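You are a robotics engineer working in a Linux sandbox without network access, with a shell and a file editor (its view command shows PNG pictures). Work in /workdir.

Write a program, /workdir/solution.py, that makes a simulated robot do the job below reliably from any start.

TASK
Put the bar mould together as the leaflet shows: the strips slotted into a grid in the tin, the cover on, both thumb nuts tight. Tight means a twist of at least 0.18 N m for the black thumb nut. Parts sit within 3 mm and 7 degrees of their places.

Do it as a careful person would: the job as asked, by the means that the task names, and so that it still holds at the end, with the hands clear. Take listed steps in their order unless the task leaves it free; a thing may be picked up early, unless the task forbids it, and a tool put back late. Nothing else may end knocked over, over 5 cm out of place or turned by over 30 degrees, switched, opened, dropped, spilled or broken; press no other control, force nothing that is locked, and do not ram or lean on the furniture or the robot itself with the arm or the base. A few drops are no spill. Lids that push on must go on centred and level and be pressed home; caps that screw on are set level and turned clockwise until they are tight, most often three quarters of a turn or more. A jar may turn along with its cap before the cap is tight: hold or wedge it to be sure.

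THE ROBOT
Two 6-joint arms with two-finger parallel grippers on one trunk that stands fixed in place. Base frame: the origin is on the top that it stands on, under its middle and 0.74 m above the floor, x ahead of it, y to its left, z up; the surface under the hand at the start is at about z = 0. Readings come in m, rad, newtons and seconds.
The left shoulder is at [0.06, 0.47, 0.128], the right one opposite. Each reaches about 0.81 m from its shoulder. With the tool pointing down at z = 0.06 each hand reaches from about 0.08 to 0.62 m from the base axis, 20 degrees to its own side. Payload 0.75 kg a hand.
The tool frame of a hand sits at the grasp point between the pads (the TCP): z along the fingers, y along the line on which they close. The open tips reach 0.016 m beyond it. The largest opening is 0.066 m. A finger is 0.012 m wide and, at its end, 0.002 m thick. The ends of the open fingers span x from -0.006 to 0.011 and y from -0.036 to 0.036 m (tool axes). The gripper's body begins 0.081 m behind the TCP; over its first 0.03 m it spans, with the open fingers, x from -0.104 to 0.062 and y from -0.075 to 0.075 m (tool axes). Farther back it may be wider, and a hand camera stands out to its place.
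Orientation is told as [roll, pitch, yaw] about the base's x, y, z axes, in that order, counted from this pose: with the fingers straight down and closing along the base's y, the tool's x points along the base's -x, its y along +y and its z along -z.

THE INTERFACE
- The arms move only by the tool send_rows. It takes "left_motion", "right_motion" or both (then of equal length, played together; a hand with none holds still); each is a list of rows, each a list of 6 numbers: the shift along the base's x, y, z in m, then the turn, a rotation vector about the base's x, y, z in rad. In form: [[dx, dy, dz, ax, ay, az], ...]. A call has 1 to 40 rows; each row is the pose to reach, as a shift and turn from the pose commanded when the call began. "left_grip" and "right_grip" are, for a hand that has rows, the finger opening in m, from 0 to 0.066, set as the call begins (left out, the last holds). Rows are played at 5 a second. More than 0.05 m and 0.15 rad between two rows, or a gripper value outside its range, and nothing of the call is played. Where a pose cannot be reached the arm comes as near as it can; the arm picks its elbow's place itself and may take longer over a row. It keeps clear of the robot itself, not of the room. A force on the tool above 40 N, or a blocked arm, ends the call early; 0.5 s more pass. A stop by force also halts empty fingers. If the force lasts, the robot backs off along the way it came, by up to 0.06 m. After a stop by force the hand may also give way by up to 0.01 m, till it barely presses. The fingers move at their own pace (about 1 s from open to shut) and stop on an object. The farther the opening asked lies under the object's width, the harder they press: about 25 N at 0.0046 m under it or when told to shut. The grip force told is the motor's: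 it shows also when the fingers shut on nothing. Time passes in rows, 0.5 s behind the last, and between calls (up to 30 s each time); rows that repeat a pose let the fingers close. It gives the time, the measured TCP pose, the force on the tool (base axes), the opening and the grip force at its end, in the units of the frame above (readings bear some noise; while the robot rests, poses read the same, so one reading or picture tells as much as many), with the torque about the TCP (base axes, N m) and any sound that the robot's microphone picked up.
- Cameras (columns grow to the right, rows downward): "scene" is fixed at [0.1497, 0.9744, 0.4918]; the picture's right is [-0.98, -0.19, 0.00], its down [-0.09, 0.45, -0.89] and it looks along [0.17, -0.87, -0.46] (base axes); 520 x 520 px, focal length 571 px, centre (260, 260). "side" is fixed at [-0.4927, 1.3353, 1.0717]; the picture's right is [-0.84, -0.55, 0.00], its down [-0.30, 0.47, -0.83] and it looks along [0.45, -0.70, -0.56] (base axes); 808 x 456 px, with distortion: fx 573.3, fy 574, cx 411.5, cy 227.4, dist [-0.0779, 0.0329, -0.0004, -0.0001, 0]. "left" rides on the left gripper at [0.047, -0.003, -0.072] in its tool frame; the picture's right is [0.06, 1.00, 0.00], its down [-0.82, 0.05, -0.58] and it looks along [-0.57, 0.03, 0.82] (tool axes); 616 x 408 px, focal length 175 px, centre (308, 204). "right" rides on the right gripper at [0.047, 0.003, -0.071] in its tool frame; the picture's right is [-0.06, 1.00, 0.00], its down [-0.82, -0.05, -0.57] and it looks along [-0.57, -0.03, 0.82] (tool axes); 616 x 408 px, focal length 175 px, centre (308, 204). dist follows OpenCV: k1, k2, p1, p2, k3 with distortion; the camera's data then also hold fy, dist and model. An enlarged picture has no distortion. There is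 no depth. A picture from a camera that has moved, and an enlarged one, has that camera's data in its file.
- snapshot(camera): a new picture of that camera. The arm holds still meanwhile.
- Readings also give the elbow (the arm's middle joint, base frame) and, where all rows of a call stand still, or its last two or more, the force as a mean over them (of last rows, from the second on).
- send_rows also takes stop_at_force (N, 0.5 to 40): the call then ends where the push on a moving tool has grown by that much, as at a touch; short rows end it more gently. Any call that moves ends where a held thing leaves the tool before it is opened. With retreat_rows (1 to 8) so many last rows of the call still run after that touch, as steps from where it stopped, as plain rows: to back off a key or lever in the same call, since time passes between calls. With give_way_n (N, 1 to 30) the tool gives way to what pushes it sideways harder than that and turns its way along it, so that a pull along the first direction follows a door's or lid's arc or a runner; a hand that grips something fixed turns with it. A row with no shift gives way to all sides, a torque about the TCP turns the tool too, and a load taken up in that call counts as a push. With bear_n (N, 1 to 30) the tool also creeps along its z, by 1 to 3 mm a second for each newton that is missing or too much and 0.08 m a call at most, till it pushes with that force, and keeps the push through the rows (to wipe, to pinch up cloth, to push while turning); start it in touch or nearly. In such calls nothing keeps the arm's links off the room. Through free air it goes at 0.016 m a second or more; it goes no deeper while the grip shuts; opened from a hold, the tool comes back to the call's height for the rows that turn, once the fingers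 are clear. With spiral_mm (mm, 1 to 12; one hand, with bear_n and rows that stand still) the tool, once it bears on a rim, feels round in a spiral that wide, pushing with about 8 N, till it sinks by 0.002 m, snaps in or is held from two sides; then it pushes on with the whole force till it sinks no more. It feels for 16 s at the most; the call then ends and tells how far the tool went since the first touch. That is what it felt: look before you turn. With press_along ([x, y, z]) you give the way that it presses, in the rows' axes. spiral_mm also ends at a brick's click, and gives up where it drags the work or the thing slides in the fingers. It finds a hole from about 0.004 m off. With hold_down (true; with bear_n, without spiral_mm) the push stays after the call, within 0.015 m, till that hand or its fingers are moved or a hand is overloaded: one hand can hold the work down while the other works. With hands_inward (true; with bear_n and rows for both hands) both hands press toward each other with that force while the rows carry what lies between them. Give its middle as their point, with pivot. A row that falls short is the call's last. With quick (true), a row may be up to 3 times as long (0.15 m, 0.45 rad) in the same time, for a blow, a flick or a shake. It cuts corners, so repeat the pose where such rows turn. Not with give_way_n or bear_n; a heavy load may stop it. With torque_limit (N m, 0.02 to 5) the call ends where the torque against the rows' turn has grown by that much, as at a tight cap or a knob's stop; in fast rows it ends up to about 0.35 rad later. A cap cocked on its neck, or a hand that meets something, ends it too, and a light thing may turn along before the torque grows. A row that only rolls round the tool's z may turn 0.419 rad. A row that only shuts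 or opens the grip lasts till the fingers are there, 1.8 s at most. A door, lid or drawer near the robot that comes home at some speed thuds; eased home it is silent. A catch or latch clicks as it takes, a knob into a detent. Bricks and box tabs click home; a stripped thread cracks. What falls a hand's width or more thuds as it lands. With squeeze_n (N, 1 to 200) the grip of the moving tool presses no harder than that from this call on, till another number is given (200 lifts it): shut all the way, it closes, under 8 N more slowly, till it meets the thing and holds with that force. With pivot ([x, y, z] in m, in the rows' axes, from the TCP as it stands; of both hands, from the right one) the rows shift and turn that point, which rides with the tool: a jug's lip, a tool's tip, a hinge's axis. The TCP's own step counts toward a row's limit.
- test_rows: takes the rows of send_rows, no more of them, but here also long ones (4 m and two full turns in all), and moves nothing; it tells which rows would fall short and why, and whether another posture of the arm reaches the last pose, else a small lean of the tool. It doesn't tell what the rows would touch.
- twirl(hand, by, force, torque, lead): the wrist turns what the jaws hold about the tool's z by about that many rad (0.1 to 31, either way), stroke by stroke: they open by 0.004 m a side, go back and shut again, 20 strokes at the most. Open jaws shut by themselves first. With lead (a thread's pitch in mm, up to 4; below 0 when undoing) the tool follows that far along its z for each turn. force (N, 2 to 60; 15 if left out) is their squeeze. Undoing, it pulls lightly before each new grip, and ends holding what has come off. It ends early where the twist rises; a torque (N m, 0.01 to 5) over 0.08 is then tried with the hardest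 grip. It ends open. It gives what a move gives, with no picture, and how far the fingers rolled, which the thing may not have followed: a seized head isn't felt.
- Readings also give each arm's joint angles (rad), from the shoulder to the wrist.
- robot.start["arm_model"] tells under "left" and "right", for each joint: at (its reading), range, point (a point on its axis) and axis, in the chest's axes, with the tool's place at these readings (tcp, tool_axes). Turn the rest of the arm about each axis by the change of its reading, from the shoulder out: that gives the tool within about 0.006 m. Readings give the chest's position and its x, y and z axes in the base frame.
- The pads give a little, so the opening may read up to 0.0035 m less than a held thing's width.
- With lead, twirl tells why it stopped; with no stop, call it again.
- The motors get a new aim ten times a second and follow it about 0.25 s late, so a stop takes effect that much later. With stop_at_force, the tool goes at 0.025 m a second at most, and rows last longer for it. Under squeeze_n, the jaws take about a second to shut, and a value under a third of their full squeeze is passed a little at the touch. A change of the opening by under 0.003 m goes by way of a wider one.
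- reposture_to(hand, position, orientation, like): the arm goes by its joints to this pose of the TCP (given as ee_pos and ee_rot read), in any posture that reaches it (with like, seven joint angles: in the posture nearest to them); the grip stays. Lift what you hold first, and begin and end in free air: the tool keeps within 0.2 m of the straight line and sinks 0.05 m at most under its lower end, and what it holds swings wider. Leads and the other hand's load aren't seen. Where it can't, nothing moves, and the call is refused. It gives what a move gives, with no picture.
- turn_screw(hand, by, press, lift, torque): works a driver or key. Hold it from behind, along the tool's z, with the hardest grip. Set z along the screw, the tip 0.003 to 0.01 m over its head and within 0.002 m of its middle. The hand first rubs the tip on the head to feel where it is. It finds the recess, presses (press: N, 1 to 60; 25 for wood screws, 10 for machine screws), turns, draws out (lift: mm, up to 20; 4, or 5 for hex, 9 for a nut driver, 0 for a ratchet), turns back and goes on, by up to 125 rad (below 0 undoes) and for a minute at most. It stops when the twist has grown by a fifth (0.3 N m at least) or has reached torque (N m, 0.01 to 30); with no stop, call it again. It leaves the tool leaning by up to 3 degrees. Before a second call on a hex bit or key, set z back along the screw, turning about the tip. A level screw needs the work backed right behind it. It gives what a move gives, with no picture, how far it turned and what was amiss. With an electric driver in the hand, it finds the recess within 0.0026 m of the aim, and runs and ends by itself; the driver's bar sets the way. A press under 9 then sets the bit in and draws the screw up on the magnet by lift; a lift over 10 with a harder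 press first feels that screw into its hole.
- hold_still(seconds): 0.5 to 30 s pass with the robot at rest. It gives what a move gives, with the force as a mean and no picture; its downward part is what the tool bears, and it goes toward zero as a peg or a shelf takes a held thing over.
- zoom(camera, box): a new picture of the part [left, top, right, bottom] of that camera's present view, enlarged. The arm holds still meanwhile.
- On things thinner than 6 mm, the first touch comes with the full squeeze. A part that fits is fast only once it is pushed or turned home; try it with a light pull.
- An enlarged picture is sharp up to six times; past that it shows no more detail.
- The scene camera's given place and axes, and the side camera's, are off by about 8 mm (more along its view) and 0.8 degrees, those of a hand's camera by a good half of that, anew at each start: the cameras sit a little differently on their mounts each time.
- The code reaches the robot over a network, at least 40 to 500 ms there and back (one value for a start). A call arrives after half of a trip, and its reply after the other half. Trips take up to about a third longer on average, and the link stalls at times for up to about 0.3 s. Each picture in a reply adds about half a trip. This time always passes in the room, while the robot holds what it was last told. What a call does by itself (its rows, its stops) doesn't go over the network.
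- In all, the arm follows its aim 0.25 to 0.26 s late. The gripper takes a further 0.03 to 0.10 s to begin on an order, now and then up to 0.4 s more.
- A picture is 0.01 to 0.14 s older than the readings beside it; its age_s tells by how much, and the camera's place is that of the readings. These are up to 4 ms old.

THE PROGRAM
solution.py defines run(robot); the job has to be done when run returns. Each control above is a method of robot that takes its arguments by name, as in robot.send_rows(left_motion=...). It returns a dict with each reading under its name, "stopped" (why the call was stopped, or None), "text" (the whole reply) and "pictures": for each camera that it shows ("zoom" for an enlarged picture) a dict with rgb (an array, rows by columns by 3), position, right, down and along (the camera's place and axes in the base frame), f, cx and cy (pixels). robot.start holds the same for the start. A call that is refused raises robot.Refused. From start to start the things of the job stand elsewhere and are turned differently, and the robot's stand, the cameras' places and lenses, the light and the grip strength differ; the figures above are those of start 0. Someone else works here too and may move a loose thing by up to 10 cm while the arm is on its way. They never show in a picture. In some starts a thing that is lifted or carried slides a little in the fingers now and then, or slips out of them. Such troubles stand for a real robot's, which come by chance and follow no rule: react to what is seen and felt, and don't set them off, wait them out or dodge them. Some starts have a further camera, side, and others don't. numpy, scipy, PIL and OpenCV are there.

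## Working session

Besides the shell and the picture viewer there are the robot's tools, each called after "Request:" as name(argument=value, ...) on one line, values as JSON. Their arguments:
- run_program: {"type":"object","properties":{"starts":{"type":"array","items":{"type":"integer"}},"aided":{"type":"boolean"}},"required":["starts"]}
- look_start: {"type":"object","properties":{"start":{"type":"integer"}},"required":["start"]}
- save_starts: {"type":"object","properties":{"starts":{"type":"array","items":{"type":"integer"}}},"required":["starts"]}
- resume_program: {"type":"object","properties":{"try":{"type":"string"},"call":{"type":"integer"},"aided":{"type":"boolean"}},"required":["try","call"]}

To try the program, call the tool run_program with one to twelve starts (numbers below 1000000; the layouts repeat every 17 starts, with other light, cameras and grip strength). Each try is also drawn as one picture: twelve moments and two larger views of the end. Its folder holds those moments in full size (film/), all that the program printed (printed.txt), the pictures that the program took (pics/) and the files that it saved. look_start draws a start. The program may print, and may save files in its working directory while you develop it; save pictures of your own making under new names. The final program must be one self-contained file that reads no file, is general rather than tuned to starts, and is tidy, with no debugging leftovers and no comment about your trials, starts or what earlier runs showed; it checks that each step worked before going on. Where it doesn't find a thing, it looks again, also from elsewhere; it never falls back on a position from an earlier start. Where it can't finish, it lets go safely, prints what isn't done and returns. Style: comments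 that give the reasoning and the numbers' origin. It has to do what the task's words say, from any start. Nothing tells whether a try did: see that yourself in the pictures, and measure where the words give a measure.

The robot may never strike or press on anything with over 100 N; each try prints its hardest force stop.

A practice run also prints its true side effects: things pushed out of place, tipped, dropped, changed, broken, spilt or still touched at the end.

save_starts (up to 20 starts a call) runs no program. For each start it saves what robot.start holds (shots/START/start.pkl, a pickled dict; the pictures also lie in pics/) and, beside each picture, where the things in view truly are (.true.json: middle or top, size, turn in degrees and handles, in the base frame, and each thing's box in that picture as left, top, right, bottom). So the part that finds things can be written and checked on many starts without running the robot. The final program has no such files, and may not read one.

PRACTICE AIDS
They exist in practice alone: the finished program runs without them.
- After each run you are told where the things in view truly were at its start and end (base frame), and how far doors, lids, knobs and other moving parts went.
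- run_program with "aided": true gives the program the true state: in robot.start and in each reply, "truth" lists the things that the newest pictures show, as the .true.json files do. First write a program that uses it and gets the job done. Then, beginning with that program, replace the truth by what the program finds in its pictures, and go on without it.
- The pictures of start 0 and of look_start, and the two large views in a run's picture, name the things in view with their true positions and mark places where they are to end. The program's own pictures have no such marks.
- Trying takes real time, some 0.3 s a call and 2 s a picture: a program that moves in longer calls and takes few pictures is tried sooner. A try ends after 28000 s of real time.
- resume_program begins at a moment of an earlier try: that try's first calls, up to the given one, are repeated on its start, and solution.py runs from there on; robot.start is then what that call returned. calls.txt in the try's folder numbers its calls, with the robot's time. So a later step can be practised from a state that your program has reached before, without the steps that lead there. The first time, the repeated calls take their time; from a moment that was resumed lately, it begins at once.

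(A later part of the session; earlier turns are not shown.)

```bash
cd /workdir; for s in 210 216; do echo == $s; ./t 024 $s 'CHECKPOINT tighten_thumb_nut_2' '' | sed -E 's/tw \[[^]]*\] //' | sed -n 8,26p; done
```

```text
== 210
#607 roll (2.8, 0.3) {} False q6 2.80 w 0.0415 T [0.1, -0.03, -0.03] moved [-1.22 -0.41 -7.] [61.0, -128.0]
#608 see l the cover OK 57/59 st [1.1 0. 0.8 -0.8 -1.3 -3.4] TRUE-B [5.3 -3.6 0.2] yaw 0.0 tilt 0/0.2
#608 see l nut 2 OK 40/52 st [0.1 -0. 0.2 3. 5.4 0.] TRUE-B [4.9 -3.7 0.6] yaw -8.2 tilt 0/0.4
#609 go l [361.1 24.63 69.85] off [0.35 -0.6 1.11 1.37 2.41 3.36] F [4.0, -5.4, -3.3] w 0.0415
#610 grip l 0 w 0.0262 13.5
#611 roll (-2.8, 0.3, 0.0008912676813146139) {'torque_limit': 0.22} False q6 -2.79 w 0.0262 T [0.29, 0.06, 0.02] moved [-0.01 -3.41 7.06] [61.0, -90.0]
#612 grip l 0.042 w 0.0423 0.1
#613 roll (2.8, 0.3) {} False q6 2.80 w 0.0423 T [0.19, 0.05, -0.03] moved [0.13 2.39 -1.96] [61.0, -90.0]
#614 see l the cover OK 61/68 st [1. 0. 0.8 -0.8 -1.4 -3.6] TRUE-B [5.1 -3.7 0.2] yaw 0.1 tilt 0/0.2
#614 see l nut 2 NO 0/52 st [0.1 -0. 0.2 3. 5.4 0.] TRUE-B [66.8 -13.8 -45.4] yaw 29.9 tilt 47/0.4
#614 TROUBLE nut 2 is not on its stud
#614 >>> recover clock 1034.6
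#615 go l [360.99 22.81 125.] off [0.45 -0.61 -2.7 3.63 2.98 7.28] F [0.3, 0.2, -5.6] w 0.0423
#615 >>> tighten nut 2 clock 1037.6
#616 go l [361.17 24.76 119.36] off [-0.05 0.03 6.68 -1.42 5.3 -0.25] F [-5.6, 8.1, -4.0] w 0.0423
#617 see l the cover OK 160/179 st [1. 0. 0.8 -0.7 -1.7 -3.6] TRUE-B [5. -3.4 0.2] yaw 0.0 tilt 0/0.2
#617 see l nut 2 NO 0/52 st [0.1 -0. 0.2 3. 5.4 0.] TRUE-B [66.5 -13.6 -45.4] yaw 29.8 tilt 47/0.4
#617 TROUBLE nut 2 is not on its stud
#617 >>> recover clock 1042.8
== 216
#485 roll (2.8, 0.3) {} False q6 2.79 w 0.0421 T [-0.04, -0.04, -0.01] moved [0.73 0.64 -5.19] [-19.0, -145.0]
#486 see l the cover OK 58/58 st [-0.8 -0.2 0.9 2.9 1.9 -0.1] TRUE-B [-1.5 -3. -0.3] yaw 0.0 tilt 0/0.2
#486 see l nut 2 OK 46/52 st [0.1 0.2 0.2 -3.8 0.3 -0.] TRUE-B [-1.2 -2.8 0.3] yaw 35.0 tilt 0/0.3
#487 go l [367.2 24.76 70.18] off [0.28 1.1 -2.36 6.4 2.5 7.42] F [0.2, 0.2, -5.3] w 0.0421
#488 go l [367.2 24.76 70.18] off [0.45 0.85 -0.92 4.75 1.37 0.07] F [1.6, -3.6, -4.5] w 0.0421
#489 grip l 0 w 0.0254 13.8
#490 roll (-2.8, 0.3, 0.0008912676813146139) {'torque_limit': 0.22} False q6 -2.79 w 0.0254 T [0.26, 0.1, -0.04] moved [1.87 -3.06 7.85] [-19.0, -105.0]
#491 grip l 0.042 w 0.0417 0.1
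#492 roll (2.8, 0.3) {} False q6 2.79 w 0.0417 T [0.06, 0.07, 0.04] moved [-0.16 1.52 6.08] [-19.0, -19.0]
#493 see l the cover OK 80/80 st [-0.7 -0.2 1. 2.7 2.1 -0.1] TRUE-B [-0.3 -3. -0.3] yaw 0.0 tilt 0/0.2
#493 see l nut 2 NO 0/52 st [0.1 0.2 0.2 -3.8 0.4 -0.] TRUE-B [72.9 -36.9 -49.7] yaw -19.0 tilt 0/0.3
#493 TROUBLE nut 2 is not on its stud
#493 >>> recover clock 805.7
#494 go l [368.59 24.52 125.] off [-0.38 0.98 -7.1 13.31 8.4 6.82] F [-1.8, 2.9, -4.9] w 0.0417
#494 >>> tighten nut 2 clock 808.2
#495 go l [367.11 24.83 119.69] off [-0.33 -0.67 0.46 -3.49 -4.83 7.51] F [1.2, -1.3, 1.6] w 0.0417
#496 see l the cover OK 166/178 st [-0.7 -0.2 0.9 2.6 2.2 -0.1] TRUE-B [-0.5 -2.7 -0.3] yaw -0.1 tilt 0/0.2
#496 see l nut 2 NO 0/52 st [0.1 0.2 0.2 -3.9 0.4 -0.] TRUE-B [72.6 -36.6 -49.7] yaw -19.1 tilt 0/0.3
#496 TROUBLE nut 2 is not on its stud
```

```bash
cd /workdir && ls && cat build.sh && wc -l src/*.py
```

```text
build.sh
dev
mont.py
pics
runs
shots
solution.py
src
start0
t
tmp
#!/bin/bash
# ./build.sh            final program;   ./build.sh dev/x.py ...   with the logging wrapper and extras
cd /workdir
python3 - "$@" <<'P'
import sys,glob
files=sorted(glob.glob('src/*.py'))
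if len(sys.argv)>1: files+=['dev/wrap.py']+[a for a in sys.argv[1:] if a!='wrap']
s='\n\n\n'.join(open(f).read().strip('\n') for f in files)+'\n'
compile(s,'solution.py','exec');open('solution.py','w').write(s);print(len(s.splitlines()),'lines')
P
   86 src/10_base.py
   19 src/20_parts.py
  225 src/30_edges.py
   73 src/35_shapes.py
   91 src/40_belief.py
  326 src/50_arm.py
  127 src/60_table.py
   92 src/65_loose.py
  329 src/70_job.py
 1368 total
```

```bash
cd /workdir && cat src/10_base.py src/20_parts.py src/30_edges.py
```

```text
"""Put the bar mould together: 3 long strips, 5 short strips, the cover, 2 thumb nuts."""
from itertools import islice

import cv2
import numpy as np
from scipy import fft, ndimage
from scipy.spatial.transform import Rotation

MM = 0.001
DEG = np.pi / 180
inv = np.linalg.inv
norm = np.linalg.norm


class Trouble(Exception):
    """A step did not work; the text says which."""


# ---------------------------------------------------------------- poses (4 x 4 matrices)

FINGERS_DOWN = np.diag([-1.0, 1.0, -1.0])


def spin(vector):
    return cv2.Rodrigues(np.asarray(vector, float))[0]


def rotvec(matrix):
    return Rotation.from_matrix(matrix).as_rotvec()


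def nearest_rotation(matrix):
    left, _, right = np.linalg.svd(matrix)
    return left @ right


def frame(position=(0, 0, 0), axes=np.eye(3)):
    pose = np.eye(4)
    pose[:3, :3], pose[:3, 3] = axes, position
    return pose


def upright(position, yaw=0.0):
    return frame(position, spin([0, 0, yaw]))


def hand_pose(position, yaw=0.0, lean=0.0):
    """Fingers down, the camera on the -x side at yaw 0; a lean brings it over the fingers."""
    return frame(position, spin([0, 0, yaw]) @ spin([0, lean, 0]) @ FINGERS_DOWN)


def twist(step):
    return frame(step[:3], spin(step[3:]))


def untwist(pose):
    return np.r_[pose[:3, 3], rotvec(pose[:3, :3])]


def shifted(pose, step):
    """The pose moved along, and turned on the spot about, the base's axes."""
    turn = spin(step[3:]) if len(step) == 6 else np.eye(3)
    return frame(pose[:3, 3] + step[:3], turn @ pose[:3, :3])


def raised(pose, height):
    return shifted(pose, [0, 0, height])


def gap(start, end):
    """The step for which shifted(start, step) is end."""
    return np.r_[end[:3, 3] - start[:3, 3], rotvec(end[:3, :3] @ start[:3, :3].T)]


def carry(pose, points):
    return np.asarray(points, float) @ pose[:3, :3].T + pose[:3, 3]


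def heading(pose):
    return np.arctan2(pose[1, 0], pose[0, 0])


def wrapped(angle):
    return (angle + np.pi) % (2 * np.pi) - np.pi


# ---------------------------------------------------------------- the parts' sizes

PITCH = 32 * MM                 # of the grid, both ways
STRIP_THICK, STRIP_HIGH = 2 * MM, 30 * MM
LONG, SHORT = 191 * MM, 127 * MM
SLOT, CHAMFER = 3.5 * MM, 2 * MM
RACK_PITCH, RACK_TOP = 36 * MM, 34 * MM     # between strips; their top edges over the table
RIM = 41 * MM                   # the tin's rim and ears over the table
TIN_HALF = np.array([99, 67]) * MM
EAR_HALF = np.array([128, 30]) * MM
STUD = 114 * MM                 # from the tin's middle
STUD_HIGH = 16.6 * MM             # over the rim
SEATED = -1 * MM                # a strip's top edge, from the rim
COVER_HALF, PLATE, HOLE = np.array([128, 68]) * MM, 2 * MM, 9 * MM
HANDLE_HALF, HANDLE_TOP = np.array([40, 8]) * MM, 30 * MM
HANDLE_HIGH, HANDLE_BEND = 14 * MM, 3.5 * MM
NUT_WIDE, NUT_HIGH, BORE = 25.8 * MM, 16 * MM, 6.3 * MM
THREAD, LEAD = 6 * MM, 1 * MM   # a nut drops to this height over the cover; its sink for a turn
NEST_HALF, RACK_HALF = np.array([130, 85]) * MM, np.array([110, 160]) * MM
# ---------------------------------------------------------------- fitting edges in a picture

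# How an edge looks, going outward across it.
METAL = 0    # grey metal, then brown table or wood
DARK = 1     # black plastic, then anything lighter
BAR = 2      # the middle of a strip's top face: a light bar between darker sides
CREASE = 3   # any change of shade, as where a strip's top face meets a chamfer

FIT_FLOOR = np.r_[[0.1 * MM] * 3, [0.05 * DEG] * 3]


def line(start, end, outward, kind, spacing=3 * MM, wall=0.0, bend=0.0):
    """Points on a straight edge, as rows of position, tangent, outward direction, kind, the
    height of the wall under the edge and the radius to which it is rounded."""
    start, end = np.asarray(start, float), np.asarray(end, float)
    length = norm(end - start)
    count = max(round(length / spacing), 1)
    return np.array([[*(start + (end - start) * (i + 0.5) / count), *((end - start) / length),
                      *outward, kind, wall, bend] for i in range(count)])


def circle(height, radius, kind, count, wall=0.0):
    angles = np.arange(count) * 2 * np.pi / count
    return np.array([[radius * c, radius * s, height, -s, c, 0, c, s, 0, kind, wall, 0]
                     for c, s in zip(np.cos(angles), np.sin(angles))])


def outline(edges, eye):
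    """The edges' points as seen from there: where a wall is in view, its foot is the outline."""
    points, tangent, outward = edges[:, :3].copy(), edges[:, 3:6], edges[:, 6:9]
    points[:, 2] -= edges[:, 10] * (((eye - points) * outward).sum(1) > edges[:, 11])
    graze = np.cross(tangent, eye - points)
    graze *= (np.sign((graze * outward).sum(1)) / norm(graze, axis=1))[:, None]
    return np.c_[points + graze * edges[:, 11:], edges[:, 3:]]


def placed(pose, edges):
    axes = pose[:3, :3].T
    return np.c_[carry(pose, edges[:, :3]), edges[:, 3:6] @ axes, edges[:, 6:9] @ axes, edges[:, 9:]]


class Picture:
    """One or more enlargements from one camera pose, joined at the scale of the first."""

    def __init__(self, tiles):
        self.f = tiles[0]["f"]
        spans = []
        for tile in tiles:
            scale = self.f / tile["f"]
            low = -np.array([tile["cx"], tile["cy"]]) * scale
            spans.append((low, low + np.array(tile["rgb"].shape[1::-1]) * scale, scale))
        origin = np.min([low for low, _, _ in spans], axis=0)
        self.size = np.round(np.max([high for _, high, _ in spans], axis=0) - origin).astype(int)
        self.centre = -origin - 0.5     # cx and cy count from the first pixel's corner
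        self.rgb = np.zeros((self.size[1], self.size[0], 3), np.float32)
        for tile, (low, high, scale) in zip(tiles, spans):
            x, y = low - origin + (scale - 1) / 2
            warped = cv2.warpAffine(tile["rgb"], np.array([[scale, 0, x], [0, scale, y]]),
                                    tuple(map(int, self.size)), borderMode=cv2.BORDER_REPLICATE)
            (left, top), (right, bottom) = np.round([low - origin, high - origin]).astype(int)
            self.rgb[top:bottom, left:right] = warped[top:bottom, left:right]
        self.hidden = np.zeros(self.rgb.shape[:2], np.uint8)

    def hide(self, corners):
        corners = np.clip(corners, -3e4, 3e4).round().astype(np.int32)
        cv2.fillPoly(self.hidden, [corners], 1)
        cv2.polylines(self.hidden, [corners], True, 1, round(self.f / 50))

    def project(self, points):
        """Pixels of points in the camera's frame; those behind it land far outside."""
        depth = points[..., 2:]
        return np.where(depth > 5 * MM, points[..., :2] / np.maximum(depth, MM) * self.f, 1e4) \
            + self.centre

    def inside(self, pixels, margin=3):
        framed = np.clip(pixels, margin, self.size - 1 - margin)
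        column, row = np.moveaxis(framed.round().astype(int), -1, 0)
        return np.all(framed == pixels, axis=-1) & (self.hidden[row, column] == 0)

    def colours(self, pixels):
        pixels = pixels.astype(np.float32)
        return cv2.remap(self.rgb, pixels[..., 0], pixels[..., 1], cv2.INTER_LINEAR,
                         borderMode=cv2.BORDER_REPLICATE)


def redness(rgb):
    """Near 0 on metal, 0.25 to 0.7 on the table and on wood; the 12 damps the grain."""
    return np.log((rgb[..., 0] + 12) / (rgb[..., 2] + 12))


class Sighting:
    """A model's edges as a pose puts them into a picture, and the evidence across each."""

    STEP = 0.5   # pixels between samples across an edge

    def __init__(self, picture, edges, pose):
        edges = outline(edges, inv(pose)[:3, 3])
        seen = placed(pose, edges)
        pixels = picture.project(seen[:, :3])
        self.index = np.flatnonzero(picture.inside(pixels))
        self.picture, self.pixels = picture, pixels[self.index]
        edges, seen = edges[self.index], seen[self.index]
        self.kind = edges[:, 9]
        points = seen[:, :3]
        along = picture.project(points + 0.1 * MM * seen[:, 3:6]) - self.pixels
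        self.along = along / (norm(along, axis=1)[:, None] + 1e-12)
        across = self.along[:, ::-1] * [-1, 1]
        outward = ((picture.project(points + 0.1 * MM * seen[:, 6:9]) - self.pixels) * across).sum(1)
        self.across = across * np.where(outward < 0, -1, 1)[:, None]
        self.half_bar = np.maximum(np.abs(outward) / (0.1 * MM) * STRIP_THICK / 2, 1.2)
        # Pixels across the edge for each metre and radian of a twist of the model.
        push = np.c_[self.across, -(self.across * points[:, :2]).sum(1) / points[:, 2]]
        push = push * picture.f / points[:, 2:] @ pose[:3, :3]
        self.jacobian = np.c_[push, np.cross(edges[:, :3], push)]

    def scan(self, reach):
        """Rate each place within reach pixels from 0 to 1, and find the peaks' exact places."""
        half = int((reach + self.half_bar.max() + 4) / self.STEP)
        self.offsets = np.arange(-half, half + 1) * self.STEP
        grid = self.pixels[:, None] + self.across[:, None] * self.offsets[:, None]
        # Average along the edge, but stay on the strip's narrow top face at a crease.
        width = np.where(self.kind == CREASE, 0.35, 1.0)[:, None] * self.along
        rgb = np.mean([self.picture.colours(grid + k * width[:, None]) for k in range(-2, 3)], 0)
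        light = rgb.mean(2)
        rows, columns = np.indices(light.shape)

        def slope(values):   # a step of 1, blurred by one pixel, gives 1
            return ndimage.gaussian_filter1d(values, 2, axis=1, order=1, mode="nearest") * 5

        def beside(values, pixels):
            return ndimage.map_coordinates(values, [rows, columns + pixels / self.STEP],
                                           order=1, mode="nearest")

        # Ratios tell edges apart in any light; differences place them without a bias.
        within, half_bar = beside(light, -2.0), self.half_bar[:, None]
        blue = slope(rgb[..., 2])
        ratio = slope(np.log(rgb[..., 2] + 20))
        red, reddening = rgb[..., 0], slope(redness(rgb)) / 0.25
        rating = {METAL: reddening * (within > 55),
                  DARK: np.maximum(slope(np.log(red + 20)) / 0.3, reddening) * (within < 140),
                  BAR: np.minimum(beside(ratio, -half_bar), -beside(ratio, half_bar)) / 0.25,
                  CREASE: np.abs(ratio) / 0.15}
        sharp = {METAL: slope(red) - 1.3 * blue, DARK: slope(red),
                 BAR: beside(blue, -half_bar) - beside(blue, half_bar), CREASE: np.abs(blue)}
        which = [(self.kind == kind)[:, None] for kind in rating]
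        rating, sharp = np.select(which, list(rating.values())), np.select(which, list(sharp.values()))
        self.rating = np.tanh(np.maximum(rating, 0)) * self.picture.inside(grid, 2)
        before, after = np.roll(sharp, 1, 1), np.roll(sharp, -1, 1)
        peak = (sharp > before) & (sharp >= after) & (sharp > 0)
        self.peaks = peak * ndimage.maximum_filter1d(self.rating, 5, axis=1)
        self.places = self.offsets + self.STEP / 2 * (before - after) \
            / np.minimum(before - 2 * sharp + after, -1e-6)

    def scores(self, twists, blur):
        """Total rating that each of these twists would reach, forgiving blur pixels."""
        size = 2 * int(blur / self.STEP) + 1
        rating = ndimage.uniform_filter1d(ndimage.maximum_filter1d(self.rating, size, axis=1),
                                          size, axis=1)
        columns = np.round((twists @ self.jacobian.T - self.offsets[0]) / self.STEP).astype(int)
        columns = np.clip(columns, 0, len(self.offsets) - 1)
        weight = np.where(self.kind == CREASE, 3.0, 1.0)
        return rating[np.arange(len(rating)), columns] @ weight

    def nearest(self, window):
        """For each point the offset of the best peak near it, and whether there is one."""
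        merit = self.peaks * np.exp(-0.5 * (self.offsets / window) ** 2)
        best, rows = merit.argmax(1), np.arange(len(merit))
        return self.places[rows, best], merit[rows, best] > 0.3


class Fit:
    """The pose of a model that best explains a picture, given how far off it may be."""

    def __init__(self, picture, edges, pose, spread):
        self.twist = np.zeros(6)
        self.information, self.pull = np.zeros((6, 6)), np.zeros(6)
        self.good, self.shown = np.zeros(len(edges), bool), np.zeros(len(edges), bool)
        prior = inv(spread)
        if self.search(picture, edges, pose, spread, prior):
            self.refine(picture, edges, pose, prior)
        self.pose = pose @ twist(self.twist)

    def search(self, picture, edges, pose, spread, prior):
        """Try a shrinking cloud of poses, so that the nearest wrong edge does not catch the fit."""
        random = np.random.default_rng(0)
        cloud = spread * 1.5 ** 2
        for _ in range(12):
            sighting = Sighting(picture, edges, pose @ twist(self.twist))
            if not len(sighting.index):
                return False
            jacobian = sighting.jacobian
            wander = np.sqrt(((jacobian @ cloud) * jacobian).sum(1))
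            if np.percentile(wander, 95) < 0.7:
                break
            sighting.scan(min(3 * wander.max(), 90))
            steps = random.standard_normal((1500, 6)) @ np.linalg.cholesky(cloud).T
            tried = self.twist + steps
            merit = sighting.scores(steps, max(0.2 * np.median(wander), 0.5)) \
                - 0.25 * ((tried @ prior) * tried).sum(1)
            best = tried[np.argsort(-merit)[:40]]
            self.twist = best.mean(0)
            cloud = np.cov(best.T) + 0.05 * cloud
        return True

    def refine(self, picture, edges, pose, prior):
        for window in (2.5, 2.0, 1.5, 1.5):
            sighting = Sighting(picture, edges, pose @ twist(self.twist))
            if not len(sighting.index):
                return
            sighting.scan(3 * window)
            offsets, found = sighting.nearest(window)
            jacobian, step = sighting.jacobian, np.zeros(6)
            # Neighbours on an edge share their errors, so each counts as good to 0.8 pixels only.
            trust = found / np.where(sighting.kind == CREASE, 0.5, 0.8) ** 2
            for _ in range(4):
                misfit = offsets - jacobian @ step
                weighted = jacobian.T * trust / (1 + (misfit / (0.4 * window)) ** 2)
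                information = weighted @ jacobian
                step = np.linalg.solve(information + prior, weighted @ offsets - prior @ self.twist)
            self.twist = self.twist + step
        self.information, self.pull = information, prior @ self.twist
        self.shown[sighting.index] = True
        self.good[sighting.index] = found & (np.abs(misfit) < 1.0)
```

```bash
cd /workdir && cat src/35_shapes.py src/40_belief.py src/50_arm.py
```

```text
# ---------------------------------------------------------------- the shapes, as edges

SIGNS = (1, -1)


def finger_corners(opening, side):
    """A fingertip's outline as the hand's camera sees it (tool frame, fitted to pictures):
    a point up the outer edge, the tip's two corners, a point up the inner edge."""
    corners = np.array([[15.4, 14.2, -17.4], [8.75, -0.8, 16.6], [-2, 0, 16.6], [-16.3, 4, -23.4]])
    return (corners * MM + [0, opening / 2, 0]) * [1, side, 1]


def finger_edges(opening):
    edges = []
    for side in SIGNS:
        outer, front, back, inner = finger_corners(opening, side)
        tip = back + [10.75 * MM, 0, 0]
        edges += [line(front, outer, (1, 0, 0.5), DARK, 1.5 * MM)[3:],
                  line(back, tip, (0, -side, 1), DARK, 1.2 * MM)[2:-1],
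                  line(back, inner, (-1, -side, 0), DARK, 2 * MM)[2:]]
    return np.vstack(edges)


def tin_edges():
    """Origin in the middle of the rim, x from stud to stud. The round corners are left out."""
    (long, wide), (ear, tab) = TIN_HALF, EAR_HALF
    edges = []
    for a in SIGNS:
        edges += [line((7 * MM - long, a * wide, 0), (long - 7 * MM, a * wide, 0), (0, a, 0), METAL),
                  line((a * ear, 2 * MM - tab, 0), (a * ear, tab - 2 * MM, 0), (a, 0, 0), METAL)]
        for b in SIGNS:
            edges += [line((a * long, b * (tab + 4 * MM), 0), (a * long, b * (wide - 7 * MM), 0),
                           (a, 0, 0), METAL),
                      line((a * (long + 3 * MM), b * tab, 0), (a * (ear - 2 * MM), b * tab, 0),
                           (0, b, 0), METAL)]
    return np.vstack(edges)


def strip_edges(length):
    """Origin in the middle of the top face, x along it. Only a long strip's top has slots."""
    slots = np.arange(-2, 3) * PITCH if length == LONG else np.zeros(0)
    starts = np.r_[-length / 2, slots + SLOT / 2] + CHAMFER
    ends = np.r_[slots - SLOT / 2, length / 2] - CHAMFER
    edges = []
    for start, end in zip(starts, ends):
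        edges.append(line((start + MM, 0, 0), (end - MM, 0, 0), (0, 1, 0), BAR))
        edges += [line((x, -MM, 0), (x, MM, 0), (way, 0, 0), CREASE)
                  for x, way in ((start, -1), (end, 1))]
    return np.vstack(edges)


def box_edges(half, top, high, kind, bend=0.0):
    long, wide = half - bend
    edges = []
    for a in SIGNS:
        for start, end, outward in (((-long + MM, a * wide), (long - MM, a * wide), (0, a, 0)),
                                    ((a * long, MM - wide), (a * long, wide - MM), (a, 0, 0))):
            spacing = min(3 * MM, norm(np.subtract(start, end)) / 8)
            edges.append(line((*start, top - bend), (*end, top - bend), outward, kind, spacing,
                              high - 2 * bend, bend))
    return np.vstack(edges)


def cover_edges():
    """Origin in the middle of the plate's top face, x from hole to hole."""
    return np.vstack([box_edges(COVER_HALF, 0, PLATE, METAL),
                      box_edges(HANDLE_HALF, HANDLE_TOP, HANDLE_HIGH, DARK, HANDLE_BEND)])


def nut_edges():
    """Origin in the middle of the underside. The ten lobes, 0.5 mm proud, average out."""
    return np.vstack([circle(NUT_HIGH - MM, NUT_WIDE / 2, DARK, 40, wall=10 * MM),
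                      circle(NUT_HIGH, BORE / 2, DARK, 12)])
# ---------------------------------------------------------------- what is believed

def doubt(x, y, z, roll, pitch, yaw):
    """Standard deviations given in mm and degrees."""
    return np.r_[np.array([x, y, z]) * MM, np.array([roll, pitch, yaw]) * DEG]


class Belief:
    """One Kalman filter over the arms' errors and the things' poses.

    The readings are centimetres and degrees off, but off by a few constants (joint zeros, sag,
    the camera's mount). Every picture of a known shape tells about these and the shape at once.
    """

    def __init__(self):
        self.mean, self.spread, self.slots = np.zeros(0), np.zeros((0, 0)), {}

    def __getitem__(self, key):
        return self.mean[self.slots[key]]

    def renew(self, key, deviations):
        """Begin, or begin again, with these unknowns at 0 and tied to nothing else."""
        if key not in self.slots:
            self.slots[key] = len(self.mean) + np.arange(len(deviations))
            self.mean = np.pad(self.mean, (0, len(deviations)))
            self.spread = np.pad(self.spread, (0, len(deviations)))
        self.fade(key, 0.0, deviations)

    def fade(self, key, keep, deviations):
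        """Keep only a share of what is known of these unknowns, and add so much doubt: to each
        by itself or, given as rows, in ways in which they change together."""
        slots = self.slots[key]
        self.mean[slots] *= keep
        self.spread[slots] *= keep
        self.spread[:, slots] *= keep
        ways = deviations if np.ndim(deviations) == 2 else np.diag(deviations)
        self.spread[np.ix_(slots, slots)] += ways.T @ ways

    def slope(self, pose_of, keys):
        """A pose that depends on these unknowns, and its twist for a change of each."""
        pose = pose_of()
        slope = np.zeros((6, len(self.mean)))
        for slot in np.concatenate([self.slots[key] for key in set(keys)]):
            self.mean[slot] += 1e-5
            change = inv(pose) @ pose_of()
            self.mean[slot] -= 1e-5
            slope[:, slot] = np.r_[change[:3, 3], change[2, 1], change[0, 2], change[1, 0]] / 1e-5
        return pose, slope

    def expect(self, pose_of, keys):
        pose, slope = self.slope(pose_of, keys)
        return pose, slope @ self.spread @ slope.T

    def absorb(self, pose_of, keys, fit):
        """Take in a fit of that pose; three rounds, as the first errors are not small."""
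        before = self.mean.copy()
        # No picture is trusted beyond FIT_FLOOR, however many points it has.
        soften = inv(fit.information @ np.diag(FIT_FLOOR ** 2) + np.eye(6))
        information, pull = soften @ fit.information, soften @ fit.pull
        for _ in range(3):
            pose, slope = self.slope(pose_of, keys)
            off = untwist(inv(pose) @ fit.pose) + slope @ (self.mean - before)
            shared = self.spread @ slope.T
            gain = shared @ inv(information @ slope @ shared + np.eye(6))
            self.mean = before + gain @ (pull + information @ off)
        self.spread = self.spread - gain @ information @ shared.T
        self.spread = (self.spread + self.spread.T) / 2


class Thing:
    """A rigid shape, standing free or riding on a carrier (another thing or a hand)."""

    def __init__(self, belief, name, edges, half, shape=None):
        self.belief, self.name, self.edges = belief, name, edges
        self.half, self.shape = np.array(half), shape       # its footprint; what a search matches
        self.carrier, self.base = None, None

    def put(self, pose, doubt, carrier=None):
        """Say anew where it is (base frame), and how sure that is along its own axes."""
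        self.carrier = carrier
        self.base = inv(carrier.pose()) @ pose if carrier else pose
        self.belief.renew(self, doubt)

    def local(self):
        return self.base @ twist(self.belief[self])

    def pose(self):
        return self.carrier.pose() @ self.local() if self.carrier else self.local()

    def keys(self):
        return [self] + (self.carrier.keys() if self.carrier else [])
# ---------------------------------------------------------------- the arms

class Chain:
    """The six moving joints of an arm, from the arm model of the start."""

    def __init__(self, start, side):
        model, chest = start["arm_model"][side], np.array(start["chest position"])
        self.moving = moving = np.ptp(model["range"], axis=1) > 0
        self.zero, self.range = np.array(model["at"])[moving], np.array(model["range"])[moving]
        self.points = np.array(model["point"])[moving] + chest
        axes = np.array(model["axis"])[moving]
        self.axes = axes / norm(axes, axis=1)[:, None]
        self.tool = frame(model["tcp"] + chest, nearest_rotation(np.transpose(model["tool_axes"])))

    def walk(self, angles):
        """The tool's pose, and a point on each joint's axis with its direction."""
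        pose, points, axes = np.eye(4), [], []
        for point, axis, angle in zip(self.points, self.axes, angles - self.zero):
            points.append(pose[:3, :3] @ point + pose[:3, 3])
            axes.append(pose[:3, :3] @ axis)
            turn = spin(axis * angle)
            pose = pose @ frame(point - turn @ point, turn)
        return pose @ self.tool, np.array(points), np.array(axes)

    def pose(self, angles):
        return self.walk(angles)[0]

    def angles(self, pose, near):
        """Newton's method from a nearby posture; None where the pose is out of reach."""
        for _ in range(40):
            reached, points, axes = self.walk(near)
            off = gap(reached, pose)
            if np.abs(off).max() < 1e-6:
                return near
            jacobian = np.c_[np.cross(axes, reached[:3, 3] - points), axes].T
            step = np.linalg.solve(jacobian.T @ jacobian + 1e-7 * np.eye(6), jacobian.T @ off)
            near = near + step / max(np.abs(step).max() / 0.3, 1)
        return None

    def levers(self, angles):
        """Gravity's lever at each joint, for the mass of the hand and for that of the elbow."""
        pose, points, axes = self.walk(angles)
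        hand = np.cross(axes, carry(pose, [0, 0, -0.1]) - points)[:, 2]
        elbow = np.cross(axes[1], points[2] - points[1])[2]
        return hand, elbow


# Before a joint moves, its command must lead it by its friction and by gravity's pull
# (rad, and rad for each metre of lever; both fitted to commands and readings).
PLAY = np.array([2.0, 9.5, 6.5, 2.6, 3.2, 2.4]) * 1e-3
DROOP = np.array([0, 35, 35, 0, 0, 0]) * 1e-3
FLIP = 2.5e-3                   # a smaller turning round is mostly the readings' noise
RUN_UP = np.array([12, 12, 15, 20, 20, 20]) * 1e-3      # well over a joint's jump of 9e-3
# What the constant errors leave unexplained, fading over 0.15 m or 1 rad of travel.
STRAY = np.r_[[0.4 * MM] * 3, [0.002] * 3]
STRETCHED = 0.39                # the elbow's angle at full reach
TRAVEL = 0.125                  # with the TCP this high, what it holds clears the studs by 3 cm
WIDE_OPEN = 66 * MM
FINGERTIP = 16.5 * MM           # beyond the TCP
VIEW = [103, 0, 513, 272]       # the part of a hand's picture that the gripper leaves most free


def aloft(pose):
    return raised(pose, max(TRAVEL - pose[2, 3], 0))


def stations(start, goal):
    """Up, across and down; a short way is gone straight."""
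    way = gap(start, goal)
    if norm(way[:2]) < 10 * MM and norm(way[3:]) < 0.1:
        return [goal]
    return [aloft(pose) for pose in (start, goal) if pose[2, 3] < TRAVEL - 8 * MM] + [goal]


def camera_pose(picture):
    axes = np.transpose([picture["right"], picture["down"], picture["along"]])
    return frame(picture["position"], nearest_rotation(axes))


class Arm:
    """Moves and sees in true poses, that is, with the believed errors taken out."""

    def __init__(self, robot, side, belief):
        self.robot, self.side, self.belief = robot, side, belief
        self.chain = Chain(robot.start, side)
        self.shoulder = self.chain.points[0]
        self.home = hand_pose([0.3, 0.9 * self.shoulder[1], 0.25])
        self.mount = inv(self.pose_read(robot.start)) @ camera_pose(robot.start["pictures"][side])
        self.zeros, self.sag, self.load, self.skew, self.stray = ((side, n) for n in range(5))
        belief.renew(self.zeros, [0.04] * 6)
        belief.renew(self.sag, [0.08] * 5)
        belief.renew(self.load, [0] * 5)
        belief.renew(self.skew, [4 * MM, 4 * MM, 9 * MM, 0.01, 0.01, 0.01])
        belief.renew(self.stray, STRAY)
        self.angles, self.slack, self.mounts = self.chain.zero, np.zeros(6), []
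        self.calibrated = False
        self.take(robot.start)

    # ---- where it is

    def pose_read(self, reply):
        turn = Rotation.from_euler("xyz", reply[self.side + "_ee_rot"]).as_matrix()
        return frame(reply[self.side + "_ee_pos"], turn @ FINGERS_DOWN)

    def take(self, reply):
        """Read a reply. Joints and pose bear separate noise, so their mean is used."""
        self.reply, self.opening = reply, reply[self.side + "_width"]
        told = np.array(reply[self.side + "_joint angles"])[self.chain.moving]
        solved = self.chain.angles(self.pose_read(reply), told)
        before, self.angles = self.angles, told if solved is None else (told + solved) / 2
        way = gap(self.chain.pose(before), self.chain.pose(self.angles))
        keep = np.exp(-norm(way[:3]) / 0.15 - norm(way[3:]))
        self.belief.fade(self.stray, keep, STRAY * np.sqrt(1 - keep ** 2))
        # Rows count from the command, which is taken to lead the joints as in free air.
        self.command = self.command_for(self.angles, self.slack)

    def errors(self, angles):
        hand, elbow = self.chain.levers(angles)
        sag = self.belief[self.sag] + self.belief[self.load]
        return self.belief[self.zeros] + np.r_[0, sag[:4], 0] * hand + np.eye(6)[1] * sag[4] * elbow

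    def pose(self, angles=None):
        angles = self.angles if angles is None else angles
        return shifted(self.chain.pose(angles + self.errors(angles)), self.belief[self.stray])

    def camera(self, angles=None):
        return self.pose(angles) @ self.mount @ twist(self.belief[self.skew])

    def keys(self):
        return [self.zeros, self.sag, self.load, self.stray]

    def posture(self, pose, near=None, spare=0.03):
        """The joint readings at which the tool truly has this pose, with so many rad to spare."""
        near = self.angles if near is None else near
        true = self.chain.angles(shifted(pose, -self.belief[self.stray]), near + self.errors(near))
        if true is not None:
            angles = wrapped(true - self.errors(true - self.errors(true)))
            low, high = self.chain.range.T
            if np.all((angles > low + spare) & (angles < high - spare)) \
                    and true[2] > STRETCHED + 3 * spare:
                return angles
        raise Trouble(f"the {self.side} arm does not reach {pose[:3, 3].round(3)}")

    def distance(self, point):
        return norm(point[:2] - self.shoulder[:2])

    # ---- planning

    def route(self, first, goal, step, turn=0.09):
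        """Postures from first to goal, along a straight line that does not cut in toward the
        shoulder. The tool turns as the joints would, which keeps the wrist within its range."""
        start, last = self.pose(first), self.posture(goal, first)
        ends = np.array([start[:3, 3], goal[:3, 3]]) - self.shoulder
        count = int(max(norm(ends[1] - ends[0]) / step, np.abs(last - first).max() / turn,
                        norm(gap(start, goal)[3:]) / turn)) + 1
        postures = [first]
        for share in np.arange(1, count + 1) / count:
            point = ends[0] + share * (ends[1] - ends[0])
            point[:2] *= max(norm(ends[:, :2], axis=1).min() / norm(point[:2]), 1)
            axes = self.pose(first + share * (last - first))[:3, :3]
            postures.append(self.posture(frame(self.shoulder + point, axes), postures[-1]))
        return postures[1:]

    def reaches(self, pose):
        """With enough to spare for corrections: 0.15 rad a joint, about 15 mm of stretch."""
        try:
            self.posture(aloft(pose), self.posture(pose, spare=0.15), spare=0.1)
        except Trouble:
            return False
        return True

    def can(self, *goals):
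        """Whether the robot, which keeps clear of itself, would travel to these poses in turn."""
        postures, rows = [self.angles], [np.zeros(6)]
        try:
            for goal in goals:
                inward = (self.shoulder - goal[:3, 3]) * [1, 1, 0] / self.distance(goal[:3, 3])
                margin = shifted(goal, 6 * MM * inward - [0, 0, 4 * MM])
                for station in (*stations(self.pose(postures[-1]), goal), margin):
                    postures += self.route(postures[-1], station, 0.15, 0.8)
        except Trouble:
            return False
        for angles in postures[1:]:
            row = gap(self.command, self.chain.pose(angles))
            beyond = row - 2 * np.pi * np.r_[0, 0, 0, row[3:]] / (norm(row[3:]) + 1e-9)
            rows.append(min(row, beyond, key=lambda candidate: norm(candidate - rows[-1])))
        answer = self.robot.test_rows(**{self.side + "_motion": np.array(rows[1:41]).tolist()})
        return "short by" not in answer["text"]

    # ---- moving

    def command_for(self, angles, slack):
        return self.chain.pose(angles + slack + DROOP * self.chain.levers(angles)[0])

    def send(self, rows, grip=None, **options):
        """Play rows. Only a torque limit that was asked for may stop them; True if it did."""
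        options[self.side + "_motion"] = np.asarray(rows, float).tolist()
        if grip is not None:
            options[self.side + "_grip"] = float(grip)
        try:
            self.take(self.robot.send_rows(**options))
        except self.robot.Refused as refusal:
            raise Trouble(f"refused: {refusal}") from None
        stopped = self.reply["stopped"]
        if stopped and not ("torque_limit" in options and "torque" in stopped):
            raise Trouble(stopped)
        if "short by" in self.reply["text"]:
            raise Trouble(f"the {self.side} arm fell short")
        return bool(stopped)

    def go(self, goal, step=25 * MM, grip=None, touching=False):
        """In a straight line, by about step a row. A move that may end in touch keeps its push."""
        postures = self.route(self.angles, goal, step)
        if len(postures) > 30:      # keeps a call under half a turn
            self.go(self.pose(postures[len(postures) // 2]), step, grip, touching)
            return self.go(goal, step, None, touching)
        commands = []
        for before, after in zip([self.angles] + postures, postures + postures[-1:]):
            self.slack = np.clip(self.slack + (after - before) * PLAY / FLIP, -PLAY, PLAY)
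            commands.append(self.command_for(after, self.slack))
        self.send([gap(self.command, pose) for pose in commands], grip)
        # A joint that overshot rests within its play.
        self.slack = np.clip(self.slack + postures[-1] - self.angles, -PLAY, PLAY)
        self.command = commands[-1] if touching else self.command_for(self.angles, self.slack)

    def travel(self, goal, grip=None):
        for station in stations(self.pose(), goal):
            self.go(station, grip=grip)

    def approach(self, goal, probes, within):
        """Come down to goal until the probes (tool frame) are that near their places sideways.

        The joints stick and slip, so a small correction misses by as much as it mends. A run-up
        in which every joint slides repeats to 0.6 mm, and its miss can be aimed off."""
        there = self.posture(goal)
        way = self.posture(raised(goal, 12 * MM)) - there
        run_up = self.pose(there + np.where(way < 0, -1, 1) * np.maximum(np.abs(way), RUN_UP))
        for attempt in range(9):
            target = raised(goal, 3 * MM * (attempt == 0))      # the first miss may be that large
            self.go(run_up, step=8 * MM, touching=attempt > 0)
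            self.go(target, step=4 * MM, touching=True)
            off = (carry(self.pose(), probes) - carry(target, probes)) * [1, 1, 0.4]
            if attempt and norm(off, axis=1).max() < within * (1 + attempt / 12):
                return
            self.command = shifted(self.command,
                                   gap(target, self.pose()) * max(0.8 - 0.2 * attempt, 0.4))

    def roll(self, wrist, step, sink=0.0, **options):
        """Turn about the tool's z till the last joint reads wrist; down is clockwise."""
        by, axis = self.angles[5] - wrist, self.command[:3, 2]
        count = int(abs(by) / step) + 1
        return self.send(np.outer(np.arange(1, count + 1) / count, np.r_[axis * sink, axis * by]),
                         **options)

    def wind_up(self, torque):
        """Turn on in small steps, and tell whether what is held stands that twist at rest."""
        for _ in range(8):
            self.roll(self.angles[5] - 0.05, 0.03)
            if self.reply[self.side + "_torque"][2] > torque:
                return True
        return False

    def grip(self, opening, squeeze=200):
        command = self.command
        self.send(np.zeros((1, 6)), opening, squeeze_n=squeeze)
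        self.command = command

    # ---- seeing

    def look(self, *boxes):
        tiles = [self.robot.zoom(camera=self.side, box=list(box))["pictures"]["zoom"]
                 for box in boxes or [VIEW]]
        # The picture's place is a third reading, once the mount that it assumes is averaged out.
        told = camera_pose(tiles[0])
        self.mounts.append(untwist(inv(self.chain.pose(self.angles) @ self.mount) @ told))
        tool = told @ inv(self.mount @ twist(np.mean(self.mounts, axis=0)))
        self.angles = self.angles + (self.chain.angles(tool, self.angles) - self.angles) / 3
        picture = Picture(tiles)
        if not self.calibrated and self.opening > WIDE_OPEN - MM:
            self.calibrate(picture)
        self.hide_fingers(picture)
        return picture

    def hide_fingers(self, picture):
        into_camera = inv(self.mount @ twist(self.belief[self.skew]))
        for side in SIGNS:
            corners = picture.project(carry(into_camera, finger_corners(self.opening, side)))
            outer, front, back, inner = corners
            # The knuckle bulges out level with the point up the outer edge.
            far = 10 * picture.f
            picture.hide([outer + [side * far, 0], outer, front, back, back + 10 * (inner - back),
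                          outer + [side * far, far]])

    def calibrate(self, picture):
        """The open fingers are a known shape at a known place, which shows how the camera sits."""
        def pose_of():
            return inv(self.mount @ twist(self.belief[self.skew]))

        pose, spread = self.belief.expect(pose_of, [self.skew])
        fit = Fit(picture, finger_edges(WIDE_OPEN), pose, spread + np.diag(FIT_FLOOR ** 2) * 4)
        self.calibrated = fit.good.mean() > 0.6
        if self.calibrated:
            self.belief.absorb(pose_of, [self.skew], fit)

    def see(self, picture, thing, least=0.6, guessed=None):
        """Fit a thing, and believe the fit if that share of the edges in view is found.

        Where the pose was guessed from this very picture, the search keeps that near to it."""
        def pose_of():
            return inv(self.camera()) @ thing.pose()

        keys = self.keys() + [self.skew] + thing.keys()
        pose, spread = self.belief.expect(pose_of, keys)
        spread = 2 * spread + np.diag(FIT_FLOOR ** 2) * 9
        if guessed is not None:
            spread = inv(inv(spread) + np.diag(guessed ** -2.0))
        fit = Fit(picture, thing.edges, pose, spread)
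        if fit.good.sum() < max(least * fit.shown.sum(), 0.15 * len(thing.edges), 8):
            return False
        self.belief.absorb(pose_of, keys, fit)
        return True

    def hide(self, picture, thing):
        into_camera = inv(self.camera()) @ thing.pose()
        pixels = picture.project(carry(into_camera, thing.edges[:, :3]))
        picture.hide(cv2.convexHull(pixels[pixels.max(1) < 5e3].astype(np.float32))[:, 0])
```

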